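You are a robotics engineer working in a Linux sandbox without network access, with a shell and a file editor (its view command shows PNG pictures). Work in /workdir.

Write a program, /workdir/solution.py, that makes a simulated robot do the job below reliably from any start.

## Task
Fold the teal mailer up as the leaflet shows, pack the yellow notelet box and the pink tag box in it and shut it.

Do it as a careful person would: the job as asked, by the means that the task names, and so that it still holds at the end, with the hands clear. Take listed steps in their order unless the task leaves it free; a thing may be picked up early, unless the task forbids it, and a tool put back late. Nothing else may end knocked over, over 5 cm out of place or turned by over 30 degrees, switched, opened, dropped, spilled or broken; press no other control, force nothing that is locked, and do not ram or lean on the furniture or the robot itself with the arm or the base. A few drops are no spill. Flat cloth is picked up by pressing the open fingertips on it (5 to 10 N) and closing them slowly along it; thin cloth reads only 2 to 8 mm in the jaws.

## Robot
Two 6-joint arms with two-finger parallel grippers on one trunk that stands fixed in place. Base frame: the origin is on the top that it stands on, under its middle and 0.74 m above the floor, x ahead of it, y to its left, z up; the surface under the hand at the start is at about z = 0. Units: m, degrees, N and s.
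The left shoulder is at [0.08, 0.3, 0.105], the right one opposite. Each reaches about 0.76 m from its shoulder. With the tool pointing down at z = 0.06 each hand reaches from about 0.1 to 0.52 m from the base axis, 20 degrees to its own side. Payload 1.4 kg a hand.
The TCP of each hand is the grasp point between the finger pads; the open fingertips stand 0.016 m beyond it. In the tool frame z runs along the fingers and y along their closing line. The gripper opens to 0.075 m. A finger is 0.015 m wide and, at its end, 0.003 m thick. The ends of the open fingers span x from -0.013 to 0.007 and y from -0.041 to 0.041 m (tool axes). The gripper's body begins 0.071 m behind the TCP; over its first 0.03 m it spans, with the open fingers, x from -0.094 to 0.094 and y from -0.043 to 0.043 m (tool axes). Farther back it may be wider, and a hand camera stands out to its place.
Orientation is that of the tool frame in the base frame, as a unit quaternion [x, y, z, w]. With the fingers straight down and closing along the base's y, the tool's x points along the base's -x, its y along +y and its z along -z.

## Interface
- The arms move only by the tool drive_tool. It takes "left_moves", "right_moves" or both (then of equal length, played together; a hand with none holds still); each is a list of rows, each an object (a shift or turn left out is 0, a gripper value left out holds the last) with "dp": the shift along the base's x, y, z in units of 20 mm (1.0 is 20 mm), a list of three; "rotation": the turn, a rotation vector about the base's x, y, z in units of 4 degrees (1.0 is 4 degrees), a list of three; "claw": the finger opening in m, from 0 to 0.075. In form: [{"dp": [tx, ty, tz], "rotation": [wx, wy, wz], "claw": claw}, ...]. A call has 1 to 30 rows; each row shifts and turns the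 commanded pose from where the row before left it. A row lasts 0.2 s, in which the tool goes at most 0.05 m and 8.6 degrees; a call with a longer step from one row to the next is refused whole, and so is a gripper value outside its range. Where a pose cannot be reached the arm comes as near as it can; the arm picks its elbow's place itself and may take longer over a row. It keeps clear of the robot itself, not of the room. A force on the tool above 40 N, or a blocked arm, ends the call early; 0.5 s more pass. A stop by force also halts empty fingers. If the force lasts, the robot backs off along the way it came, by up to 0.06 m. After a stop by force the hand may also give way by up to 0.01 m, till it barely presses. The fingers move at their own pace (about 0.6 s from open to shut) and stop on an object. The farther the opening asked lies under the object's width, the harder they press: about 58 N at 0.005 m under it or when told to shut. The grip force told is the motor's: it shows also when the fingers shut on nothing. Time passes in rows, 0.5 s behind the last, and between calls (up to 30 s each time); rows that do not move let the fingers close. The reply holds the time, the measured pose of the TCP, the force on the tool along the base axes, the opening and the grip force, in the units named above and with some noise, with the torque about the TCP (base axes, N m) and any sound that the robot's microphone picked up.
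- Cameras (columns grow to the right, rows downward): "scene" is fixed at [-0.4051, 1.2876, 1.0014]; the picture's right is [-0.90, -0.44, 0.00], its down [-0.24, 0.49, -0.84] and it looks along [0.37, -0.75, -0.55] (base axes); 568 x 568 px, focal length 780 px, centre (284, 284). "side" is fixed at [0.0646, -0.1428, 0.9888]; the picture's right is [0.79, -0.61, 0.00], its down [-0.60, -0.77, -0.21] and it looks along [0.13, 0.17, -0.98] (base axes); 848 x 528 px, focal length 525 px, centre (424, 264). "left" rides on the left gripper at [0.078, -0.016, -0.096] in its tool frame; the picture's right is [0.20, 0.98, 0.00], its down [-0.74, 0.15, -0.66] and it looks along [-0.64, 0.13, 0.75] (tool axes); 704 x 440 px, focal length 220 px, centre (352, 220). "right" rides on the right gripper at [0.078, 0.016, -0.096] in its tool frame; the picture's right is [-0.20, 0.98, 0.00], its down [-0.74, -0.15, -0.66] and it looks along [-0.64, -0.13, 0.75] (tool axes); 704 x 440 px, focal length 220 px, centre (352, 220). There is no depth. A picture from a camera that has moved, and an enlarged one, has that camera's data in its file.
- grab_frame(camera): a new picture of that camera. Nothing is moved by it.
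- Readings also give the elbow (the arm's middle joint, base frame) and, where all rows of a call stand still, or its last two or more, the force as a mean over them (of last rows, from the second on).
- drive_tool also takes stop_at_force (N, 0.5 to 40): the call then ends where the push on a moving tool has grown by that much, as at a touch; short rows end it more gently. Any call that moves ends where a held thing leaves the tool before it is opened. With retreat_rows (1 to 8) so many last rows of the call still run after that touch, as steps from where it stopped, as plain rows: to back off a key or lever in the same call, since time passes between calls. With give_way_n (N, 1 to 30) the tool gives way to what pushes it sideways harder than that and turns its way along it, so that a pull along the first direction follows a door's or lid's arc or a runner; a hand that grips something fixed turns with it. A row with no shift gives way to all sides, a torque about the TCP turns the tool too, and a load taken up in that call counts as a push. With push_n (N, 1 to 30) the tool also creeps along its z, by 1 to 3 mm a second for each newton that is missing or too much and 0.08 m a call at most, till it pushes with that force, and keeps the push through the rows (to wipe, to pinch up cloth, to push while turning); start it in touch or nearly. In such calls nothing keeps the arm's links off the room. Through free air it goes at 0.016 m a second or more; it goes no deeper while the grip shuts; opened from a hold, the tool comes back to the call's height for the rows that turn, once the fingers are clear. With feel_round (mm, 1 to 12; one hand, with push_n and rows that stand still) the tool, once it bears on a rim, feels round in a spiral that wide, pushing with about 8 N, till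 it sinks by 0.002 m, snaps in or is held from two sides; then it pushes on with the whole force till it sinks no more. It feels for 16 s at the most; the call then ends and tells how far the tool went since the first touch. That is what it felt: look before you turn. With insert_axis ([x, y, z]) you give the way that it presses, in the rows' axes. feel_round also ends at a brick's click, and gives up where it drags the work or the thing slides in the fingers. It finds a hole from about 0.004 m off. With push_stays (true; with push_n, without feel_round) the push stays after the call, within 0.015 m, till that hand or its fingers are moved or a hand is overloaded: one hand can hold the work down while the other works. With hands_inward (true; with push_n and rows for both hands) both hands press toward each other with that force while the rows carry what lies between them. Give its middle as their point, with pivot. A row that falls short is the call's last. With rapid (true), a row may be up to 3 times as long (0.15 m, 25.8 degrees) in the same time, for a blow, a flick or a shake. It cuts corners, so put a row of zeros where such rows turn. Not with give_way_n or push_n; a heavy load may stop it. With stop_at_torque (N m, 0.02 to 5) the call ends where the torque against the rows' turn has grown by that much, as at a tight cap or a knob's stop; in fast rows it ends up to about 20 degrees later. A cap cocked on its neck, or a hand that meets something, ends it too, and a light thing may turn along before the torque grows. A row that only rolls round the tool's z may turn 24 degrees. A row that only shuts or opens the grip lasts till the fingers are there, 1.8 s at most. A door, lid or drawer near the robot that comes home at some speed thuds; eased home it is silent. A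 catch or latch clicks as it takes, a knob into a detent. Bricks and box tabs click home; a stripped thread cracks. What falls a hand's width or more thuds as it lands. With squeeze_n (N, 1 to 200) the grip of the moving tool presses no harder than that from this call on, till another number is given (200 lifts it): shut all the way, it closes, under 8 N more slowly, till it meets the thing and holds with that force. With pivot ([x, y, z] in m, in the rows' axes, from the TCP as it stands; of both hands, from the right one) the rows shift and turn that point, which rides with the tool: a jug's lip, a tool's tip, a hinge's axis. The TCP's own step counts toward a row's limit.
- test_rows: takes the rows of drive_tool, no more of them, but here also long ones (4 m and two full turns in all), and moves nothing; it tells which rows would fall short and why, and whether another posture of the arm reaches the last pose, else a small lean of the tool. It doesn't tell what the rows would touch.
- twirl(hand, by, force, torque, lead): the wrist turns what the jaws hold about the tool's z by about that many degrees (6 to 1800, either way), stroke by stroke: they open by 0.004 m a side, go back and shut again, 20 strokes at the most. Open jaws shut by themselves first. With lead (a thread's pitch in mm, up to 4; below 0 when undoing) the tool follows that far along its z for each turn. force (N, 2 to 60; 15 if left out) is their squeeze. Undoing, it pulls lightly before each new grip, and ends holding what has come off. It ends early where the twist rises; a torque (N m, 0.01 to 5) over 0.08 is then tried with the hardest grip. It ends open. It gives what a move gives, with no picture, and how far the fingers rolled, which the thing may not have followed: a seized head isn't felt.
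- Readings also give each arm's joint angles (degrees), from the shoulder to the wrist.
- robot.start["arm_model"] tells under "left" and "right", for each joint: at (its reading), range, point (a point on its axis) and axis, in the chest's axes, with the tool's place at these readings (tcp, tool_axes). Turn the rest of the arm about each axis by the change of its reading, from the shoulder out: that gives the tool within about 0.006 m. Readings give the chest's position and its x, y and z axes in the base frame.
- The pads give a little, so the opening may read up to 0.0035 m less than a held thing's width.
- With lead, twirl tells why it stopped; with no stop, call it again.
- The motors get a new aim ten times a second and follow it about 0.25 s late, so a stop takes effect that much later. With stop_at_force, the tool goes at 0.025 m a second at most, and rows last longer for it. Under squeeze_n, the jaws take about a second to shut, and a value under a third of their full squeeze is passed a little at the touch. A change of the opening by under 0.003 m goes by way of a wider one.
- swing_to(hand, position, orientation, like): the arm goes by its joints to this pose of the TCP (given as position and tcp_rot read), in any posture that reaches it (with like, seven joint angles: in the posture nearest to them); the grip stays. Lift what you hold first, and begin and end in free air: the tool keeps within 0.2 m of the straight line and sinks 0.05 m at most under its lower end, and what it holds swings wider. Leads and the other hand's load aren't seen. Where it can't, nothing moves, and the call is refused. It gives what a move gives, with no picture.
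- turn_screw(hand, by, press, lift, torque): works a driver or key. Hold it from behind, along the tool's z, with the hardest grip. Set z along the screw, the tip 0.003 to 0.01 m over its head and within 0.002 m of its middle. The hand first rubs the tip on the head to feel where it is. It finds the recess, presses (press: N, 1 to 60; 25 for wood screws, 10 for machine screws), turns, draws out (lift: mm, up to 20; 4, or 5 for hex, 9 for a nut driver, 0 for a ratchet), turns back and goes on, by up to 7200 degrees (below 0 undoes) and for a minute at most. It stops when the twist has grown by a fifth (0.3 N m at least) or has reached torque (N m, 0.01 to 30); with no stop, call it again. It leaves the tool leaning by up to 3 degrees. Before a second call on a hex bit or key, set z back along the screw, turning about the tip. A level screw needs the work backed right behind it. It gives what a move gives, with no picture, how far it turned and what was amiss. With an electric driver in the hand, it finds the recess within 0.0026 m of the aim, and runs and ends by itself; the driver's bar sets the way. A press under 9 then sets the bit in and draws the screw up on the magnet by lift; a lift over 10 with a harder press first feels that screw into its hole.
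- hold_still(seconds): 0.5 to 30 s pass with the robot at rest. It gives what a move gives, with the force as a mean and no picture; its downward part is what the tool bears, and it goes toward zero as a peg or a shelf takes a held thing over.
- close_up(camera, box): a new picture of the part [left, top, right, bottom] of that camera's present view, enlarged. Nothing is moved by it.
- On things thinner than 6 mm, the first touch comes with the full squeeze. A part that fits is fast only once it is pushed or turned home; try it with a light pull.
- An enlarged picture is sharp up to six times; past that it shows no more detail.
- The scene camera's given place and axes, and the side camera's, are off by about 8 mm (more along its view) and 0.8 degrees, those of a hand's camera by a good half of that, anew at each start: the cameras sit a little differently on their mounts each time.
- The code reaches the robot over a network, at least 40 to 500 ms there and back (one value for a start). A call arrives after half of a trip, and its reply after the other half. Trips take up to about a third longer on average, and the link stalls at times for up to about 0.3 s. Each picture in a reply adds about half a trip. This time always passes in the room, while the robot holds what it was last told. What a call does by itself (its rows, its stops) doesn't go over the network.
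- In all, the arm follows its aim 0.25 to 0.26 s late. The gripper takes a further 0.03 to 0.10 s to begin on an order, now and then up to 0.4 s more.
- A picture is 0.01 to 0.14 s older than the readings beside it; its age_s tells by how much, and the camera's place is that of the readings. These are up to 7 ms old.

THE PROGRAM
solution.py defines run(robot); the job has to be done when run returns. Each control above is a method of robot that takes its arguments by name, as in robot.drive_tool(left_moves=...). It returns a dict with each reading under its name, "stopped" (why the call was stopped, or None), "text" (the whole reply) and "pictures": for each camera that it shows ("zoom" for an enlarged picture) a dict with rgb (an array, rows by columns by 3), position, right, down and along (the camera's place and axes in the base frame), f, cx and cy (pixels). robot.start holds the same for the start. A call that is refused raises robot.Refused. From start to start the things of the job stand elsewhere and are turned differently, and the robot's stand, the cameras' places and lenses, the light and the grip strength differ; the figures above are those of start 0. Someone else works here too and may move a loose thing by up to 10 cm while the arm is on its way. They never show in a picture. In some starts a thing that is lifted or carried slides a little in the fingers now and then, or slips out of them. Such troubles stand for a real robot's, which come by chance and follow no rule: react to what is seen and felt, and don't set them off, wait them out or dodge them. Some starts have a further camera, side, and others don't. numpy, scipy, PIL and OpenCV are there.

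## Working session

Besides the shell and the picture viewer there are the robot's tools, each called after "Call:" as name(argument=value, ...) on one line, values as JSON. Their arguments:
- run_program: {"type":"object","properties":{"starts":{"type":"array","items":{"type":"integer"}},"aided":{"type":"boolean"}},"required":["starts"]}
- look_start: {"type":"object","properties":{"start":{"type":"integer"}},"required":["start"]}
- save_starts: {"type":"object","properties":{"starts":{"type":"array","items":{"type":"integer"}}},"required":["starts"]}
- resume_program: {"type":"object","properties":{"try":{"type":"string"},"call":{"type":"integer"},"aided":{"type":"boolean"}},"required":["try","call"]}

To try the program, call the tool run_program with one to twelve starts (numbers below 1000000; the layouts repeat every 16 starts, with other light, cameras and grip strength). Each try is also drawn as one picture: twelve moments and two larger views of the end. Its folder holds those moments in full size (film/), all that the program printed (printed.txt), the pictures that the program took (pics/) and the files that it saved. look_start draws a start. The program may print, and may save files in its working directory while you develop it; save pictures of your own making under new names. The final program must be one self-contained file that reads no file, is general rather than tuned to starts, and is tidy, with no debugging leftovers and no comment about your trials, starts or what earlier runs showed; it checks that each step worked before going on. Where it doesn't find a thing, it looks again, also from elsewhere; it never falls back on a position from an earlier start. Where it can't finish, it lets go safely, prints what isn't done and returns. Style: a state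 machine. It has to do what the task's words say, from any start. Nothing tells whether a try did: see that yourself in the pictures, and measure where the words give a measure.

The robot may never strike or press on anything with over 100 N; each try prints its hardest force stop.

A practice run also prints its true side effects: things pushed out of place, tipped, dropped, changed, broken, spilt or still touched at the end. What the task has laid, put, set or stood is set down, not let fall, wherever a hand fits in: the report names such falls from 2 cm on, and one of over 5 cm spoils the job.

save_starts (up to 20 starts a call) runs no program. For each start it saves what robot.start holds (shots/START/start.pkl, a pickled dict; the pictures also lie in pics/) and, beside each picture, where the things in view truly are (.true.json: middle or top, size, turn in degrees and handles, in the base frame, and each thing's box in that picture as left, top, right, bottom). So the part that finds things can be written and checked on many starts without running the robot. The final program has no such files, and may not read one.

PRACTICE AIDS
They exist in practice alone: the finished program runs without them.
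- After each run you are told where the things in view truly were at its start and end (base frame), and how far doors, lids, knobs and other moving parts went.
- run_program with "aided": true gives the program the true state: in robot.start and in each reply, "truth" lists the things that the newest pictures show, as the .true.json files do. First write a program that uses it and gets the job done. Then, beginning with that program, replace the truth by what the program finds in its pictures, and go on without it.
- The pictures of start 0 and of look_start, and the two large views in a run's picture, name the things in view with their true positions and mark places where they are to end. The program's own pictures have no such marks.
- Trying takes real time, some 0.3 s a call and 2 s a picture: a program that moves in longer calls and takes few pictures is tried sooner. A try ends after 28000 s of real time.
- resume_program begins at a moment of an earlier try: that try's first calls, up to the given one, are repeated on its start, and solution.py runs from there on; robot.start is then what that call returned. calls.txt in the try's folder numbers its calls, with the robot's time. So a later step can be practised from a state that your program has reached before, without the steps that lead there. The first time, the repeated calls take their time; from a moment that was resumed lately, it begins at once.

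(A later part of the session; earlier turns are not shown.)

```bash
cd /workdir; wc -l src/*.py; cat job.py lab.py; cat src/l_job.py
```

```text
   107 src/a_base.py
   247 src/b_arm.py
    96 src/c_mailer.py
   181 src/d_room.py
   317 src/e_sight.py
   126 src/f_hands.py
   157 src/f_look.py
   216 src/g_walls.py
    79 src/h_sides.py
    93 src/i_pack.py
   151 src/j_lid.py
   128 src/k_shove.py
   158 src/l_job.py
  2056 total
from lab import *
class Dev(Job):
    TRUTH=True; G=np.eye(4); nrec=0
    def __init__(s,robot,state=None):
        s.T={}; s.last={}
        if state is None: super().__init__(robot)
        else:
            S=pickle.load(open(state if state.startswith('/') else f'/workdir/runs/{state}','rb')); b,S=restore(robot,S)
            s.robot=robot; s.body=b; s.room=Room(b); s.room.plates=S['plates']; s.__dict__.update(S['own'])
        take=s.body.take
        def spy(r):
            odd={k:v for k,v in r.items() if not k.startswith(('left','right','chest')) and k not in ('clock','text','stopped','pictures','truth','stops so far')}
            if odd: print('   ',f"{r['clock']:.0f}s",str(odd)[:150])
            return take(r)
        s.body.take=spy
        s.grab(robot.start)
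    def grab(s,reply):
        if 'truth' not in reply: return
        T=truth(reply); s.T.update(T); s.seen=set(T)
        if 'mailer' in T:
            m=T['mailer']; y0=np.radians(m['yaw']); s.tilt=m['tilt']; y=y0
            P=[(PANELS[k].pivot[:2],T[k]['pivot'][:2]) for k in ('front wall','back wall','left outer wall','right outer wall') if k in T]+[((0,0),m['centre'][:2])]
            if len(P)>2 and m['tilt']<2:
                a,c=np.array(P).transpose(1,0,2); a0=a-a.mean(0); c0=c-c.mean(0)
                y=np.arctan2((a0[:,0]*c0[:,1]-a0[:,1]*c0[:,0]).sum(),(a0*c0).sum()); y=y0+np.clip((y-y0+np.pi)%(2*np.pi)-np.pi,-.009,.009)
            s.Bt=flat_pose(*m['centre'][:2],y)
    def true_folds(s): return {k:v['now'] for k,v in s.T.items() if 'now' in v}
    def calibrate(s,views,place):
        n=super().calibrate(views,place)
        if s.T: s.grab(s.body.reply); s.G=s.place@inverse(s.Bt)
        return n
    def snap(s,half=0.16,p=(0,0,0.04),cam=None):
        cam=cam or ('side' if 'side' in s.samples else 'scene'); c=s.samples[cam][0]; X=carry(inverse(camera_pose(c)),carry(s.place,p)); u,v=project(c,X); h=c['f']*half/X[2]; H,W=c['rgb'].shape[:2]
        r=s.robot.close_up(camera=cam,box=[max(0,int(u-h*1.2)),max(0,int(v-h)),min(W,int(u+h*1.2)),min(H,int(v+h))]); s.grab(r)
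    def mailer_views(s,*a,**k):
        V=super().mailer_views(*a,**k); s.nrec+=1; W=[]
        if s.T: s.snap(.2); s.fresh=set(s.seen)
        for v in V: w=dict(v.__dict__); w.pop('layers'); w['hand']=v.arm.hand; w.pop('arm'); W.append(w)
        cams=[w['hand'] for w in W]
        pickle.dump(dict(views=W,cams=cams,whites=[white_point(s.samples[c]) for c in cams],tag=[getattr(s,'state','')],true=s.G@s.Bt if s.T else None,tf=s.true_folds(),fresh=getattr(s,'fresh',()),place=s.place,folds=dict(s.folds),measured=s.measured,plates=s.room.plates),open(f'look{s.nrec:02d}.pkl','wb'))
        return V
    def view(s,camera):
        robot=s.body.robot
        class R:
            def grab_frame(_,**kw): r=robot.grab_frame(**kw); s.grab(r); return r
        s.body.robot=R()
        try: return super().view(camera)
        finally: s.body.robot=robot
    def look(s,*a,**k):
        super().look(*a,**k); tf=s.true_folds()
        if s.T: s.note('LOOK err '+' '.join(f'{short(n)}{s.folds[n]-v:+.0f}' for n,v in tf.items() if abs(s.folds[n]-v)>4 and n in s.fresh),fresh=False)
        else: s.note('LOOK '+' '.join(f'{short(n)}{v:.0f}' for n,v in s.folds.items() if abs(v)>4)+f' at {s.place[0,3]*1000:.0f},{s.place[1,3]*1000:.0f},{np.degrees(yaw_of(s.place)):.0f}')
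    def sync(s): s.place=s.G@s.Bt; s.folds.update(s.true_folds())
    QUIET=()
    def note(s,t,h=None,fresh=True):
        if t.startswith(s.QUIET): return
        if not s.T: return print(f"{s.body.reply['clock']:.0f}s",t)
        if fresh: s.grab(s.body.reply)
        d=inverse(s.place)@s.G@s.Bt
        f={short(k):round(v) for k,v in s.true_folds().items()}
        f={k:v for k,v in f.items() if abs(s.last.get(k,0)-v)>2}; s.last.update(f)
        print(f"{s.body.reply['clock']:.0f}s",t,'|',' '.join(f'{k}{v}' for k,v in f.items()),f'B {d[0,3]*1000:.0f},{d[1,3]*1000:.0f},{np.degrees(yaw_of(d)):.0f}'+(f' tilt{s.tilt}' if s.tilt else ''),*(('t%.0f,%.0f,%.0f'%tuple(s.tip(h)),) if h else ()))
    def keep(s,name='state.pkl'):
        s.body.fixed=None; s.wait(0.5); keep(s.body,name,plates=s.room.plates,own={k:v for k,v in s.__dict__.items() if k not in ('robot','body','room') and not callable(v)}); print('kept',name,s.body.reply['clock'])
    def go(s,state,until=None):
        "runs states, log to a file"
        import traceback
        out=sys.stdout; sys.stdout=open('log.txt','a',buffering=1); state=getattr(s,state)
        try:
            while state and state.__name__!=until:
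                name=state.__name__; s.tries[name]+=1
                if name!='assess':
                    if s.tries[name]>(4 if name=='front_ear' else 2): raise Trouble('too many tries')
                    s.state=name; print('==',name); s.keep(f'{name}{s.tries[name]}.pkl')
                state=state()
        except Exception as e: traceback.print_exc(file=sys.stdout); print(name,'FAILED',repr(e)[:200],file=out)
        finally: sys.stdout=out
def short(k): return ''.join(w[0] for w in k.split())+('t' if k.endswith('top') else 'g' if k.endswith('wing') else '')
import sys,pickle,glob,json,os
DEV=True
for f in sorted(glob.glob('/workdir/src/*.py')): exec(compile(open(f).read(),f,'exec'))
np.set_printoptions(suppress=True,linewidth=200,precision=1)
import vis
DOWN=np.diag([-1.,1,-1])
def aim(z,x):
    z=unit(z); x=unit(np.array(x,float)-z*np.dot(x,z)); return np.stack([x,np.cross(z,x),z],1)
def truth(reply): return {t['name'].replace('teal mailer','').strip() or 'mailer':t for t in reply['truth']}
def mailer_truth(reply):
    m=truth(reply)['mailer']; return flat_pose(*m['centre'][:2],np.radians(m['yaw']))
def angles(reply): return {k:v['now'] for k,v in truth(reply).items() if 'now' in v and abs(v['now'])>0.5}
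def zoom(b,cam,P,half):
    c=b.fixed[cam]; X=carry(inverse(camera_pose(c)),P); u,v=project(c,X); h=c['f']*half/X[2]; H,W=c['rgb'].shape[:2]
    return b.robot.close_up(camera=cam,box=[max(0,int(u-h*1.2)),max(0,int(v-h)),min(W,int(u+h*1.2)),min(H,int(v+h))])['pictures']['zoom']
def views(b,h,B):
    arm=b.arms[h]; out=[]
    c=carry(B,(0,0.03,0)); d=unit((c-arm.foot)*[1,1,0]); s=np.cross(EZ,d)
    for fw,sd,z,tilt,lean,roll in [(-.02,0,.13,10,0,0),(0,.04,.07,20,-15,70),(0,-.04,.07,20,15,-70),(.03,0,.05,8,0,20),(0,0,.06,50,0,85),(-.04,0,.06,15,25,0),(0,0,.06,50,0,-85),(0.02,0,.09,15,-25,-20)]:
        R=turn(s,-tilt)@turn(d,lean)@turn(EZ,roll)@aim(-EZ,-d)
        out.append(pose(c+fw*d+sd*s+z*EZ,R))
    return out
def calibrate_truth(b,h,B):
    from scipy.optimize import least_squares
    arm=b.arms[h]; D=[]
    for k,V in enumerate(views(b,h,B)):
        if k==0: b.swing(h,V)
        else:
            why=b.follow({h:b.line(b.where(h),[V],0.03)},{h:0.0},{},1)
            if why: print(why); b.swing(h,b.where(h))
        c=b.picture(h); q,_=arm.solve(camera_pose(c)@inverse(arm.mount),arm.q)
        M,n,m,sd=vis.fit(c,inverse(arm.true_pose(q)@arm.true_mount())@B)
        if n<40: print('poor',k,n); continue
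        D.append((q,arm.heading.copy(),B@inverse(M)@inverse(arm.mount)))
        def res(x):
            arm.error=ERROR_MEAN+x*ERROR_SPREAD
            return np.r_[np.concatenate([gap(arm.true_pose(q,s)@arm.true_mount()@inverse(arm.mount),T)/([0.0007]*3+[0.004]*3) for q,s,T in D]),x]
        o=least_squares(res,(arm.error-ERROR_MEAN)/ERROR_SPREAD); r=res(o.x)
    print(h,'cal rms mm',r[:-27].reshape(-1,6)[:,:3].std()*0.7,'off',np.degrees(arm.error[OFFSET]),arm.error[BASE]*1000,arm.error[MOUNT][:3]*1000)
    return D
def keep(b,name,**extra):
    pickle.dump(dict(arms={h:a.__dict__ for h,a in b.arms.items()},fixed=b.fixed,**extra),open(name,'wb'))
def restore(robot,name):
    S=name if isinstance(name,dict) else pickle.load(open(name,'rb')); b=Body.__new__(Body); b.robot=robot; b.arms={}
    for h in HANDS: b.arms[h]=Arm.__new__(Arm); b.arms[h].__dict__.update(S['arms'][h])
    b.fixed=S['fixed']; b.clicks=0; b.reply=robot.start; return b,S
def fresh(robot):
    b=Body(robot); b.fixed={k:v for k,v in robot.start['pictures'].items() if k not in HANDS}; return b
TIPP=TIP_POINT
def sd(a): return np.sin(np.radians(a))
def cd(a): return np.cos(np.radians(a))


# ---------------------------------------------------------------- the job

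class Job(Shoving):
    """A state machine: each state does one step, sees how it went and returns the state to go on with."""

    def __init__(self, robot):
        super().__init__(robot)
        self.tries = Counter()
        self.table = self.goal = None

    def survey(self):
        for hand, arm in self.body.arms.items():
            self.body.swing(hand, perch(arm, *SURVEY[0]))
        views = self.find_blank()
        self.note("found")
        self.room.plates.update(leaflet_plates(views, self.card()))
        self.find_boxes(BOXES, views)
        views += self.look_round([], carry(self.place, (0, 0.03, 0)))
        self.note(f"calibrated {self.calibrate(views, self.place)}")
        self.room.plates.update(leaflet_plates(views, self.card()))
        self.find_boxes(BOXES, views)
        self.choose_place()
        return self.clear

    def choose_place(self):
        """Takes the table to reach as far as the things on it, and finds room ahead for the flat blank."""
        points = [carry(T, np.c_[corners, np.zeros(len(corners))]) for T, corners, _ in self.card() + self.things()]
        points = np.vstack(points + [[(0, -0.4, 0), (0.1, 0.4, 0)]])[:, :2]
        self.table = points.min(0), points.max(0) + 0.008
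        fixed = [plate for name, plate in self.room.plates.items() if name not in BOXES]
        for x in np.arange(min(0.18, self.table[1][0] - 0.125), 0.09, -0.01):
            self.goal = flat_pose(x, 0, -np.pi / 2)
            if self.blank_gap([self.goal], fixed) > 0.012:
                break
        self.note(f"goal {x:.3f} table {np.round(self.table, 2).tolist()} {list(self.room.plates)}")

    def in_the_way(self, name, T):
        places = slide_path(self.place, self.goal, yaw_of(inverse(self.place) @ self.goal))
        gaps = [self.blank_gap(part, [box_plate(name, T)]) for part in (places[:1], places)]
        return gaps[1] < min(0.012, gaps[0] - 0.002) or np.linalg.norm(T[:3, 3] - carry(self.goal, MIDDLE)) < 0.31

    def free_spots(self, name):
        others = [plate for other, plate in self.room.plates.items() if other != name] + self.card()
        spots = [flat_pose(x, side * y, 0) for x in (0.26, 0.22) for y in (0.34, 0.37) for side in SIDES]
        return [T for T in spots if self.on_table(T[:3, 3] + 0.03 * EX) and not self.in_the_way(name, T) and
                min(plate_gap(np.r_[T[:3, 3], 0.065][None], *plate) for plate in others) > 0]

    def clear(self):
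        """Sets aside a box that lies where the blank has to go."""
        for name in BOXES:
            if self.in_the_way(name, self.room.plates[name][0]):
                self.move_box(name, self.free_spots(name))
        return self.bring

    def bring(self):
        """Slides the flat blank until it lies square ahead, its lid away from the robot."""
        for count in range(8):
            if remoteness(self.place, self.goal) < 0.2:
                break
            try:
                self.shove(self.goal)
            except Trouble as trouble:
                print(trouble)
            for hand in HANDS:
                self.rest(hand)
            try:
                self.look()
            except Trouble:
                self.find_blank()
            self.folds = dict.fromkeys(PANELS, 0.0)
        else:
            raise Trouble("the flat mailer could not be brought within reach")
        views = self.look_round([*PERCHES, SURVEY[0]], carry(self.place, (0, 0.03, 0)))
        self.note(f"calibrated {self.calibrate(views, self.place)}")
        return self.first_ear

    def assess(self):
        """Looks at the mailer and chooses the first step that is not done."""
        self.look()
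        folds = self.folds
        back_ears, front_ears = ([folds[ear_name(side, end)] for side in SIDES] for end in (1, -1))
        walls = [folds[strip_names(side)[0]] for side in SIDES]
        if max(walls) < 20:
            if max(back_ears) < FOLDED:
                return self.first_ear
            if min(back_ears) < FOLDED or folds["front wall"] < 14 or folds["back wall"] < 30:
                return self.walls
            if folds["front wall"] < 70:
                return self.front_wall
            if min(front_ears) < FOLDED:
                return self.front_ear
            if folds["front wall"] < FOLDED:
                return self.upright
        if min(walls) < FOLDED:
            return self.sides
        if any(name in self.room.plates for name in BOXES):
            return self.fill
        if folds["lid"] < FOLDED:
            return self.shut
        return None if self.tries["finish"] else self.finish

    def first_ear(self):
        self.fold_handle()
        return self.assess

    def walls(self):
        side = max(SIDES, key=lambda side: self.folds[ear_name(side, 1)])
        self.raise_walls(HAND_AT[side], side)
        return self.assess

    def front_wall(self):
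        self.hold_floor(-1, 10, 25)
        self.crease_front(1)
        self.leave("left")
        return self.assess

    def front_ear(self):
        side = 1 if self.folds[ear_name(1, -1)] < FOLDED else -1
        self.hold_floor(-side)
        self.fold_front_ear(side)
        if side < 0:
            self.nudge_front(side)
        self.leave(HAND_AT[side])
        self.leave(HAND_AT[-side])
        return self.assess

    def upright(self):
        self.hold_floor(1)
        self.nudge_front(-1)
        for hand in HANDS:
            self.leave(hand)
        return self.assess

    def sides(self):
        self.roll_strip(1, self.hold_back_wall(-1), lambda: self.let_go("left", 0.02))
        self.look(["left"])
        self.roll_strip(-1, self.here("right"), lambda: self.leave_wall(1))
        self.leave_wall(-1)
        return self.assess

    def fill(self):
        name = next(name for name in BOXES if name in self.room.plates)
        self.pack(name)
        del self.room.plates[name]
        return self.assess

    def shut(self):
        self.roll_tuck(self.fold_wings())
        self.shut_lid()
        for hand in HANDS:
            self.rest(hand)
        return self.assess

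    def finish(self):
        self.square_up()
        return self.assess
```

```bash
cd /workdir; cat src/a_base.py src/b_arm.py src/c_mailer.py
```

```text
import re
from collections import Counter

import cv2
import numpy as np
from scipy.ndimage import map_coordinates
from scipy.optimize import least_squares
from scipy.spatial.transform import Rotation

HANDS = ("left", "right")
MM = 0.001
EX, EY, EZ = np.eye(3)


class Trouble(Exception):
    """A step could not be done."""


# ---------------------------------------------------------------- geometry

def unit(v):
    v = np.asarray(v, float)
    return v / (np.linalg.norm(v) + 1e-12)


def spin(axis, angle):
    """Rotation about a unit axis, the angle in radians."""
    x, y, z = axis
    c, s = np.cos(angle), np.sin(angle)
    t = 1 - c
    return np.array([[t * x * x + c, t * x * y - s * z, t * x * z + s * y],
                     [t * x * y + s * z, t * y * y + c, t * y * z - s * x],
                     [t * x * z - s * y, t * y * z + s * x, t * z * z + c]])


def turn(axis, degrees):
    return spin(axis, np.radians(degrees))


def exp_rot(v):
    return spin(unit(v), np.linalg.norm(v))


def log_rot(R):
    v = 0.5 * np.array([R[2, 1] - R[1, 2], R[0, 2] - R[2, 0], R[1, 0] - R[0, 1]])
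    s, c = np.linalg.norm(v), 0.5 * (np.trace(R) - 1)
    if c < -0.99:
        return Rotation.from_matrix(R).as_rotvec()
    return v if s < 1e-9 else v * np.arctan2(s, c) / s


def pose(p=(0, 0, 0), R=np.eye(3)):
    T = np.eye(4)
    T[:3, :3], T[:3, 3] = R, p
    return T


def inverse(T):
    return pose(-T[:3, :3].T @ T[:3, 3], T[:3, :3].T)


def carry(T, points):
    return np.asarray(points) @ T[:3, :3].T + T[:3, 3]


def flat_pose(x, y, yaw):
    """A pose on the table, the yaw in radians."""
    return pose((x, y, 0), spin(EZ, yaw))


def yaw_of(T):
    return np.arctan2(T[1, 0], T[0, 0])


def gap(A, B):
    """Shift and rotation vector that lead from pose A to pose B."""
    return np.r_[B[:3, 3] - A[:3, 3], log_rot(B[:3, :3] @ A[:3, :3].T)]


def blend(A, B, share):
    g = gap(A, B) * share
    return pose(A[:3, 3] + g[:3], exp_rot(g[3:]) @ A[:3, :3])


def shifted(T, d):
    return pose(T[:3, 3] + d, T[:3, :3])


def cross(a, b):
    """Cross product over the last axis."""
    return np.stack([a[..., 1] * b[..., 2] - a[..., 2] * b[..., 1],
                     a[..., 2] * b[..., 0] - a[..., 0] * b[..., 2],
                     a[..., 0] * b[..., 1] - a[..., 1] * b[..., 0]], -1)


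def camera_pose(picture):
    R = np.stack([picture["right"], picture["down"], picture["along"]], 1)
    U, _, V = np.linalg.svd(R)
    return pose(picture["position"], U @ V)


def project(picture, X):
    """Pixels of points given in the camera's frame."""
    z = np.maximum(X[..., 2], 1e-3)
    return np.stack([picture["cx"] + picture["f"] * X[..., 0] / z,
                     picture["cy"] + picture["f"] * X[..., 1] / z], -1)


# ---------------------------------------------------------------- arms

JOINTS = [0, 1, 3, 4, 5, 6]
WIDE = 0.075
TIP = 0.016                                  # fingertips beyond the TCP
STIFFNESS = np.array([80.0, 80.0, 80.0, 10.0, 10.0, 10.0])
TIP_POINT = np.array([-0.0015, 0, TIP])
PALM_EDGE = np.array([0.006, 0, -0.071])
FRICTION = np.radians([0.55, 0.9, 1.1, 1.3, 1.25, 1.25])

# What the readings miss: joint offsets, base shift, sag, backlash and the camera's mount.
OFFSET, BASE, SAG, LASH, MOUNT = slice(0, 6), slice(6, 9), slice(9, 15), slice(15, 21), slice(21, 27)
ERROR_SPREAD = np.r_[np.radians([1.5, 1.0, 1.0, 3.0, 2.0, 2.5]), [0.012] * 3,
                     np.radians([0.001, 0.05, 0.1, 0.5, 0.5, 0.5]), np.radians([0.08] * 6),
                     [0.003] * 3, np.radians([0.5] * 3)]
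ERROR_MEAN = np.r_[np.zeros(9), np.radians([0, 0.02, 0.0, 0.5, 0.6, 0.3]),
                   -np.radians([0.1, 0.03, 0.05, 0.15, 0.17, 0.25]), np.zeros(6)]


class Arm:
    """Kinematics of one arm, as read and as it truly stands."""

    load = np.zeros((0, 4))                  # balls that fill what the hand carries, in the tool's frame
    needs = -1.0                             # the opening below which it has lost what it grips

    def __init__(self, start, hand):
        model, chest = start["arm_model"][hand], np.array(start["chest position"])
        self.hand = hand
        self.zero = np.radians(model["at"])[JOINTS]
        self.limits = np.radians(model["range"])[JOINTS]
        self.points = np.array(model["point"])[JOINTS] + chest
        self.axes = np.array([unit(a) for a in np.array(model["axis"])[JOINTS]])
        U, _, V = np.linalg.svd(np.array(model["tool_axes"]).T)
        self.tool = pose(np.array(model["tcp"]) + chest, U @ V)
        self.foot = self.points[0] * [1, 1, 0]
        self.error = ERROR_MEAN.copy()
        self.heading = np.zeros(6)           # which way each joint last went, -1 to 1
        self.command = None
        self.claw = start[hand + "_grip_width"]
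        self.q = self.aim = self.zero.copy()
        self.read(start)
        self.mount = inverse(self.chain(self.q)[0]) @ camera_pose(start["pictures"][hand])

    def read(self, reply):
        h = self.hand
        q = np.radians(reply[h + "_joint angles"])[JOINTS]
        self.q = q
        self.width = reply[h + "_grip_width"]
        self.force = np.array(reply[h + "_contact_force"])

    def chain(self, q):
        """The tool's pose, and a point and the axis of each joint."""
        R, t = np.eye(3), np.zeros(3)
        points, axes = np.empty((6, 3)), np.empty((6, 3))
        for j, angle in enumerate(q - self.zero):
            points[j], axes[j] = R @ self.points[j] + t, R @ self.axes[j]
            R = R @ spin(self.axes[j], angle)
            t = points[j] - R @ self.points[j]
        return pose(t, R) @ self.tool, points, axes

    def weight(self, q):
        """Rough gravity torque at each joint."""
        T, P, A = self.chain(q)
        centres = np.array([P[0], (P[1] + P[2]) / 2, (P[2] + P[3]) / 2, P[4], P[5], carry(T, (-0.04, 0, -0.09))])
        loads = -9.81 * np.array([0, 1.2, 1.0, 0.45, 0.4, 0.6])
        total = np.cumsum(loads[::-1])[::-1]
        lever = np.cumsum((centres * loads[:, None])[::-1], 0)[::-1] - P * total[:, None]
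        return A[:, 0] * lever[:, 1] - A[:, 1] * lever[:, 0]

    def bend(self, q, heading):
        e = self.error
        return e[OFFSET] + e[SAG] * self.weight(q) + e[LASH] * heading

    def true_pose(self, q=None, heading=None):
        q = self.q if q is None else q
        heading = self.heading if heading is None else heading
        return shifted(self.chain(q + self.bend(q, heading))[0], self.error[BASE])

    def true_mount(self):
        e = self.error[MOUNT]
        return self.mount @ pose(e[:3], exp_rot(e[3:]))

    def solve(self, goal, q):
        """Joint angles near q for a pose as read, and what is left of the miss."""
        q = q.copy()
        for _ in range(40):
            T, P, A = self.chain(q)
            miss = gap(T, goal)
            if np.abs(miss).max() < 2e-5:
                break
            J = np.vstack([cross(A, T[:3, 3] - P).T, A.T])
            step = np.linalg.solve(J.T @ J + 1e-6 * np.eye(6), J.T @ miss)
            q += step * min(1, 0.4 / np.abs(step).max())
        return q, np.abs(miss).max()

    def seed(self, goal):
        """A posture with the elbow up from which to solve for a pose."""
        wrist = carry(goal, (-0.044, 0, -0.17)) - self.foot
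        return np.r_[np.arctan2(wrist[1], wrist[0]) * self.axes[0, 2], np.radians([15, 95, 55, 90, 0])]

    def reach(self, goal, q=None):
        """Readings at which the tool truly stands at the goal, and the miss."""
        q = self.seed(goal) if q is None else q + self.error[OFFSET]
        bent, miss = self.solve(shifted(goal, -self.error[BASE]), q)
        bent[5] = (bent[5] + np.pi) % (2 * np.pi) - np.pi
        return bent - self.bend(bent - self.error[OFFSET], 0), miss

    def sweep(self, first, last, speed=0.035, swivel=7.0):
        """True poses, one a row, along which the joints turn evenly between two postures."""
        rough = [self.true_pose(q, 0) for q in np.linspace(first, last, 7)]
        steps = 6 * np.array([gap(a, b) for a, b in zip(rough, rough[1:])])
        n = int(max(np.linalg.norm(steps[:, :3], axis=1).max() / speed,
                    np.degrees(np.linalg.norm(steps[:, 3:], axis=1).max()) / swivel)) + 1
        return [self.true_pose(q, 0) for q in np.linspace(first, last, n + 1)[1:]]

    def torques(self, q, force, point=TIP_POINT):
        """Joint torques that make this point of the tool push with this force."""
        T, P, A = self.chain(q)
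        return cross(A, carry(T, point) - P) @ force

    def slack(self, q):
        """Degrees to the nearest end of a joint's range."""
        return np.degrees(np.minimum(q - self.limits[:, 0], self.limits[:, 1] - q).min())


class Body:
    """Drives both arms along true poses, leading each joint by its friction."""

    def __init__(self, robot):
        self.robot = robot
        self.arms = {h: Arm(robot.start, h) for h in HANDS}
        self.reply = robot.start
        self.clicks = 0

    def take(self, reply):
        self.reply = reply
        self.clicks += str(reply.get("heard", "")).count("click")
        for arm in self.arms.values():
            before = arm.q
            arm.read(reply)
            if arm.command is None:
                arm.heading = np.clip(arm.heading + (arm.q - before) / np.radians(0.3), -1, 1)
        return reply

    def where(self, hand):
        return self.arms[hand].true_pose()

    def swing(self, hand, goal):
        arm = self.arms[hand]
        q, _ = arm.reach(goal)
        T = arm.chain(q)[0]
        arm.command = None
        self.take(self.robot.swing_to(hand=hand, position=T[:3, 3].tolist(),
                                      orientation=Rotation.from_matrix(T[:3, :3]).as_quat().tolist(),
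                                      like=np.insert(np.degrees(q), 2, 0).tolist()))
        arm.command, arm.aim = T, q

    def lead(self, hand, path, pushes, point):
        """For each true pose: the pose to command, the way the joints go and the angles they aim at."""
        arm = self.arms[hand]
        q, heading, plan = arm.q, arm.heading, []
        for T, push in zip(path, pushes):
            goal, miss = arm.reach(T, q)
            if miss > 1e-3:
                raise Trouble(f"the {hand} hand cannot reach")
            heading = np.clip(heading + (goal - q) / np.radians(0.15), -1, 1)
            q = goal
            aim = q + (FRICTION - arm.error[LASH]) * heading + arm.torques(q, push, point) / STIFFNESS
            aim = np.clip(aim, arm.limits[:, 0] + 0.01, arm.limits[:, 1] - 0.01)
            plan.append((arm.chain(aim)[0], heading, aim))
        return plan

    def play(self, plans, claws, first):
        """Sends the plans from a step on. Returns why they ended early, or None, and the step reached."""
        rows, states, origins = {h: [] for h in plans}, {h: [] for h in plans}, []
        last = {h: self.arms[h].command for h in plans}
        for k in range(first, len(next(iter(plans.values())))):
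            steps = {h: gap(last[h], plans[h][k][0]) for h in plans}
            parts = max(int(max(np.linalg.norm(s[:3]) / 0.048, np.linalg.norm(s[3:]) / 0.147)) + 1
                        for s in steps.values())
            for hand, step in steps.items():
                row = {"dp": (step[:3] / parts / 0.02).tolist(),
                       "rotation": (np.degrees(step[3:]) / parts / 4).tolist()}
                if hand in claws:
                    row["claw"] = self.arms[hand].claw = float(np.clip(claws[hand][k], 0, WIDE))
                state = plans[hand][k]
                rows[hand] += [row] * parts
                states[hand] += [(blend(last[hand], state[0], (i + 1) / parts),) + state[1:] for i in range(parts)]
                last[hand] = state[0]
            origins += [k] * parts
        total = len(origins)
        size = -(-total // -(-total // 30))
        for row in range(0, total, size):
            reply = self.take(self.robot.drive_tool(**{h + "_moves": r[row:row + size] for h, r in rows.items()}))
            for hand in plans:
                arm = self.arms[hand]
                arm.command, arm.heading, arm.aim = states[hand][min(row + size, total) - 1]
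            why = reply["stopped"] or next((f"{k}: {reply[k]}" for k in reply if "out of reach" in k), None)
            if why:
                for hand in HANDS if reply["stopped"] else plans:
                    arm = self.arms[hand]
                    arm.command, arm.aim = arm.chain(arm.q)[0], arm.q
                number = re.search(r"row (\d+)", why)
                return why, origins[min(row + int(number[1]) - 1 if number else row, total - 1)]
        return None, None

    def follow(self, paths, claws, pushes, still=0, point=TIP_POINT):
        """Runs lists of true poses, one pose a row. Returns why it ended early, or None.

        Card that gives way between the jaws looks to the robot like a loss; then both hands go on.
        """
        count = max(len(path) for path in paths.values()) + still

        def padded(rows):
            return list(rows) + [rows[-1]] * (count - len(rows))

        plans = {h: self.lead(h, padded(path), padded(np.atleast_2d(pushes.get(h, np.zeros(3)))), point)
                 for h, path in paths.items()}
        claws = {h: padded(np.atleast_1d(claw)) for h, claw in claws.items()}
        idle = {h: [(arm.command, arm.heading, arm.aim)] * count for h, arm in self.arms.items()
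                if h not in paths and arm.command is not None}
        step = 0
        for _ in range(6):
            why, step = self.play(plans, claws, step)
            lost = [h for h, arm in self.arms.items() if arm.width < arm.needs]
            if lost:
                return f"the {lost[0]} hand lost its grip"
            if not why or "left the tool" not in why:
                break
            plans.update(idle)
        return why

    @staticmethod
    def line(here, goals, speed, swivel=6.0):
        """Poses along straight lines through the goals; speed in m and swivel in degrees a row."""
        path = []
        for goal in goals:
            g = gap(here, goal)
            n = int(max(np.linalg.norm(g[:3]) / speed, np.degrees(np.linalg.norm(g[3:])) / swivel)) + 1
            path += [blend(here, goal, (k + 1) / n) for k in range(n)]
            here = goal
        return path

    def picture(self, camera):
        return self.robot.grab_frame(camera=camera)["pictures"][camera]



# ---------------------------------------------------------------- the mailer
# Its frame lies on the table under the middle of its floor: x along the front wall, y toward the lid.
# A side is -1 (left) or 1 (right), an end -1 (front) or 1 (back). Its measures are in mm.

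CARD = 3.0
END_FOLD, SIDE_FOLD, EAR_FOLD, WING_FOLD = 56.5, 88.3, 85.0, 77.0
RIM_FOLD, LINER_FOLD, LINER_EDGE = 146.4, 153.1, 208.8
LID_FOLD, TUCK_FOLD = 114.4, 224.0
SIDES = ENDS = (-1, 1)
WALL_NAME = {-1: "front wall", 1: "back wall"}
SIDE_NAME = {-1: "left", 1: "right"}


def ear_name(side, end):
    return f"{SIDE_NAME[side]} {WALL_NAME[end].split()[0]} ear"


def strip_names(side):
    return [f"{SIDE_NAME[side]} {part}" for part in ("outer wall", "wall top", "inner wall")]


def wing_name(side):
    return f"{SIDE_NAME[side]} lid wing"


class Panel:
    """A piece of the blank. It lies outward of its fold and turns up about it."""

    def __init__(self, parent, outward, fold, corners):
        corners = np.array(corners, float)
        following = np.roll(corners, -1, 0)
        if np.sum(corners[:, 0] * following[:, 1] - corners[:, 1] * following[:, 0]) < 0:
            corners = corners[::-1]
        self.parent, self.corners = parent, corners * MM
        self.axis = np.cross(outward, EZ)
        self.pivot = (fold * outward + CARD / 2 * EZ) * MM


def cut_blank():
    def mirrored(half, axis):
        flip = (-1, 1) if axis == 0 else (1, -1)
        return np.vstack([half, np.array(half)[::-1] * flip])

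    wall = [(85.3, END_FOLD), (85.3, LID_FOLD)]
    notch = [(10.7, LID_FOLD), (7.6, 106.8), (2.5, 104.0)]
    ear = [(EAR_FOLD, 59.5), (133, 59.8), (137, 63.9), (137, 96.6), (112.3, 110.3), (EAR_FOLD, 112.3)]
    wing = [(WING_FOLD, 117), (84.6, 118.7), (91.3, 121.7), (101.3, 128.7), (113, 142.8), (125.7, 162.8),
            (125.7, 200.3), (WING_FOLD, 217.6)]
    tuck = [(72.5, TUCK_FOLD), (72.5, 252), (70.8, 261), (66, 268.8), (58.5, 273.7), (50, 275.5)]
    strip = [(SIDE_FOLD, [(SIDE_FOLD, END_FOLD), (93.6, 57.8), (RIM_FOLD, 57.8)]),
             (RIM_FOLD, [(RIM_FOLD, 53.5), (LINER_FOLD, 53.5)]),
             (LINER_FOLD, [(LINER_FOLD, 53.3), (LINER_EDGE, 50.8)])]
    panels = {"floor": Panel(None, EY, 0, mirrored([(SIDE_FOLD, -END_FOLD), (SIDE_FOLD, END_FOLD)], 0)),
              "front wall": Panel("floor", -EY, END_FOLD, mirrored(wall + notch, 0) * (1, -1)),
              "back wall": Panel("floor", EY, END_FOLD, mirrored(wall, 0)),
              "lid": Panel("back wall", EY, LID_FOLD, mirrored([(77.5, LID_FOLD), (77.5, TUCK_FOLD)], 0)),
              "tuck flap": Panel("lid", EY, TUCK_FOLD, mirrored(tuck, 0))}
    for side in SIDES:
        for end in ENDS:
            panels[ear_name(side, end)] = Panel(WALL_NAME[end], side * EX, EAR_FOLD, np.array(ear) * (side, end))
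        panels[wing_name(side)] = Panel("lid", side * EX, WING_FOLD, np.array(wing) * (side, 1))
        parent = "floor"
        for name, (fold, half) in zip(strip_names(side), strip):
            panels[name] = Panel(parent, side * EX, fold, mirrored(half, 1) * (side, 1))
            parent = name
    return panels


PANELS = cut_blank()


def about(name, angle):
    """The motion of turning by an angle about a panel's fold."""
    panel = PANELS[name]
    R = turn(panel.axis, angle)
    return pose(panel.pivot - R @ panel.pivot, R)


def panel_poses(folds):
    """Where each panel has gone from its place in the flat blank, for fold angles in degrees.

    The floor's own angle is that by which it is tipped up about its front edge.
    """
    poses = {"floor": about("front wall", -folds.get("floor", 0))}
    for name, panel in PANELS.items():
        if panel.parent:
            poses[name] = poses[panel.parent] @ about(name, folds.get(name, 0))
    return poses


def mailer_plates(place, folds, names=PANELS):
    """The panels as plates: the pose of each, its corners and its thickness."""
    poses = panel_poses(folds)
    return [(place @ poses[name], PANELS[name].corners, CARD * MM) for name in names]
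```

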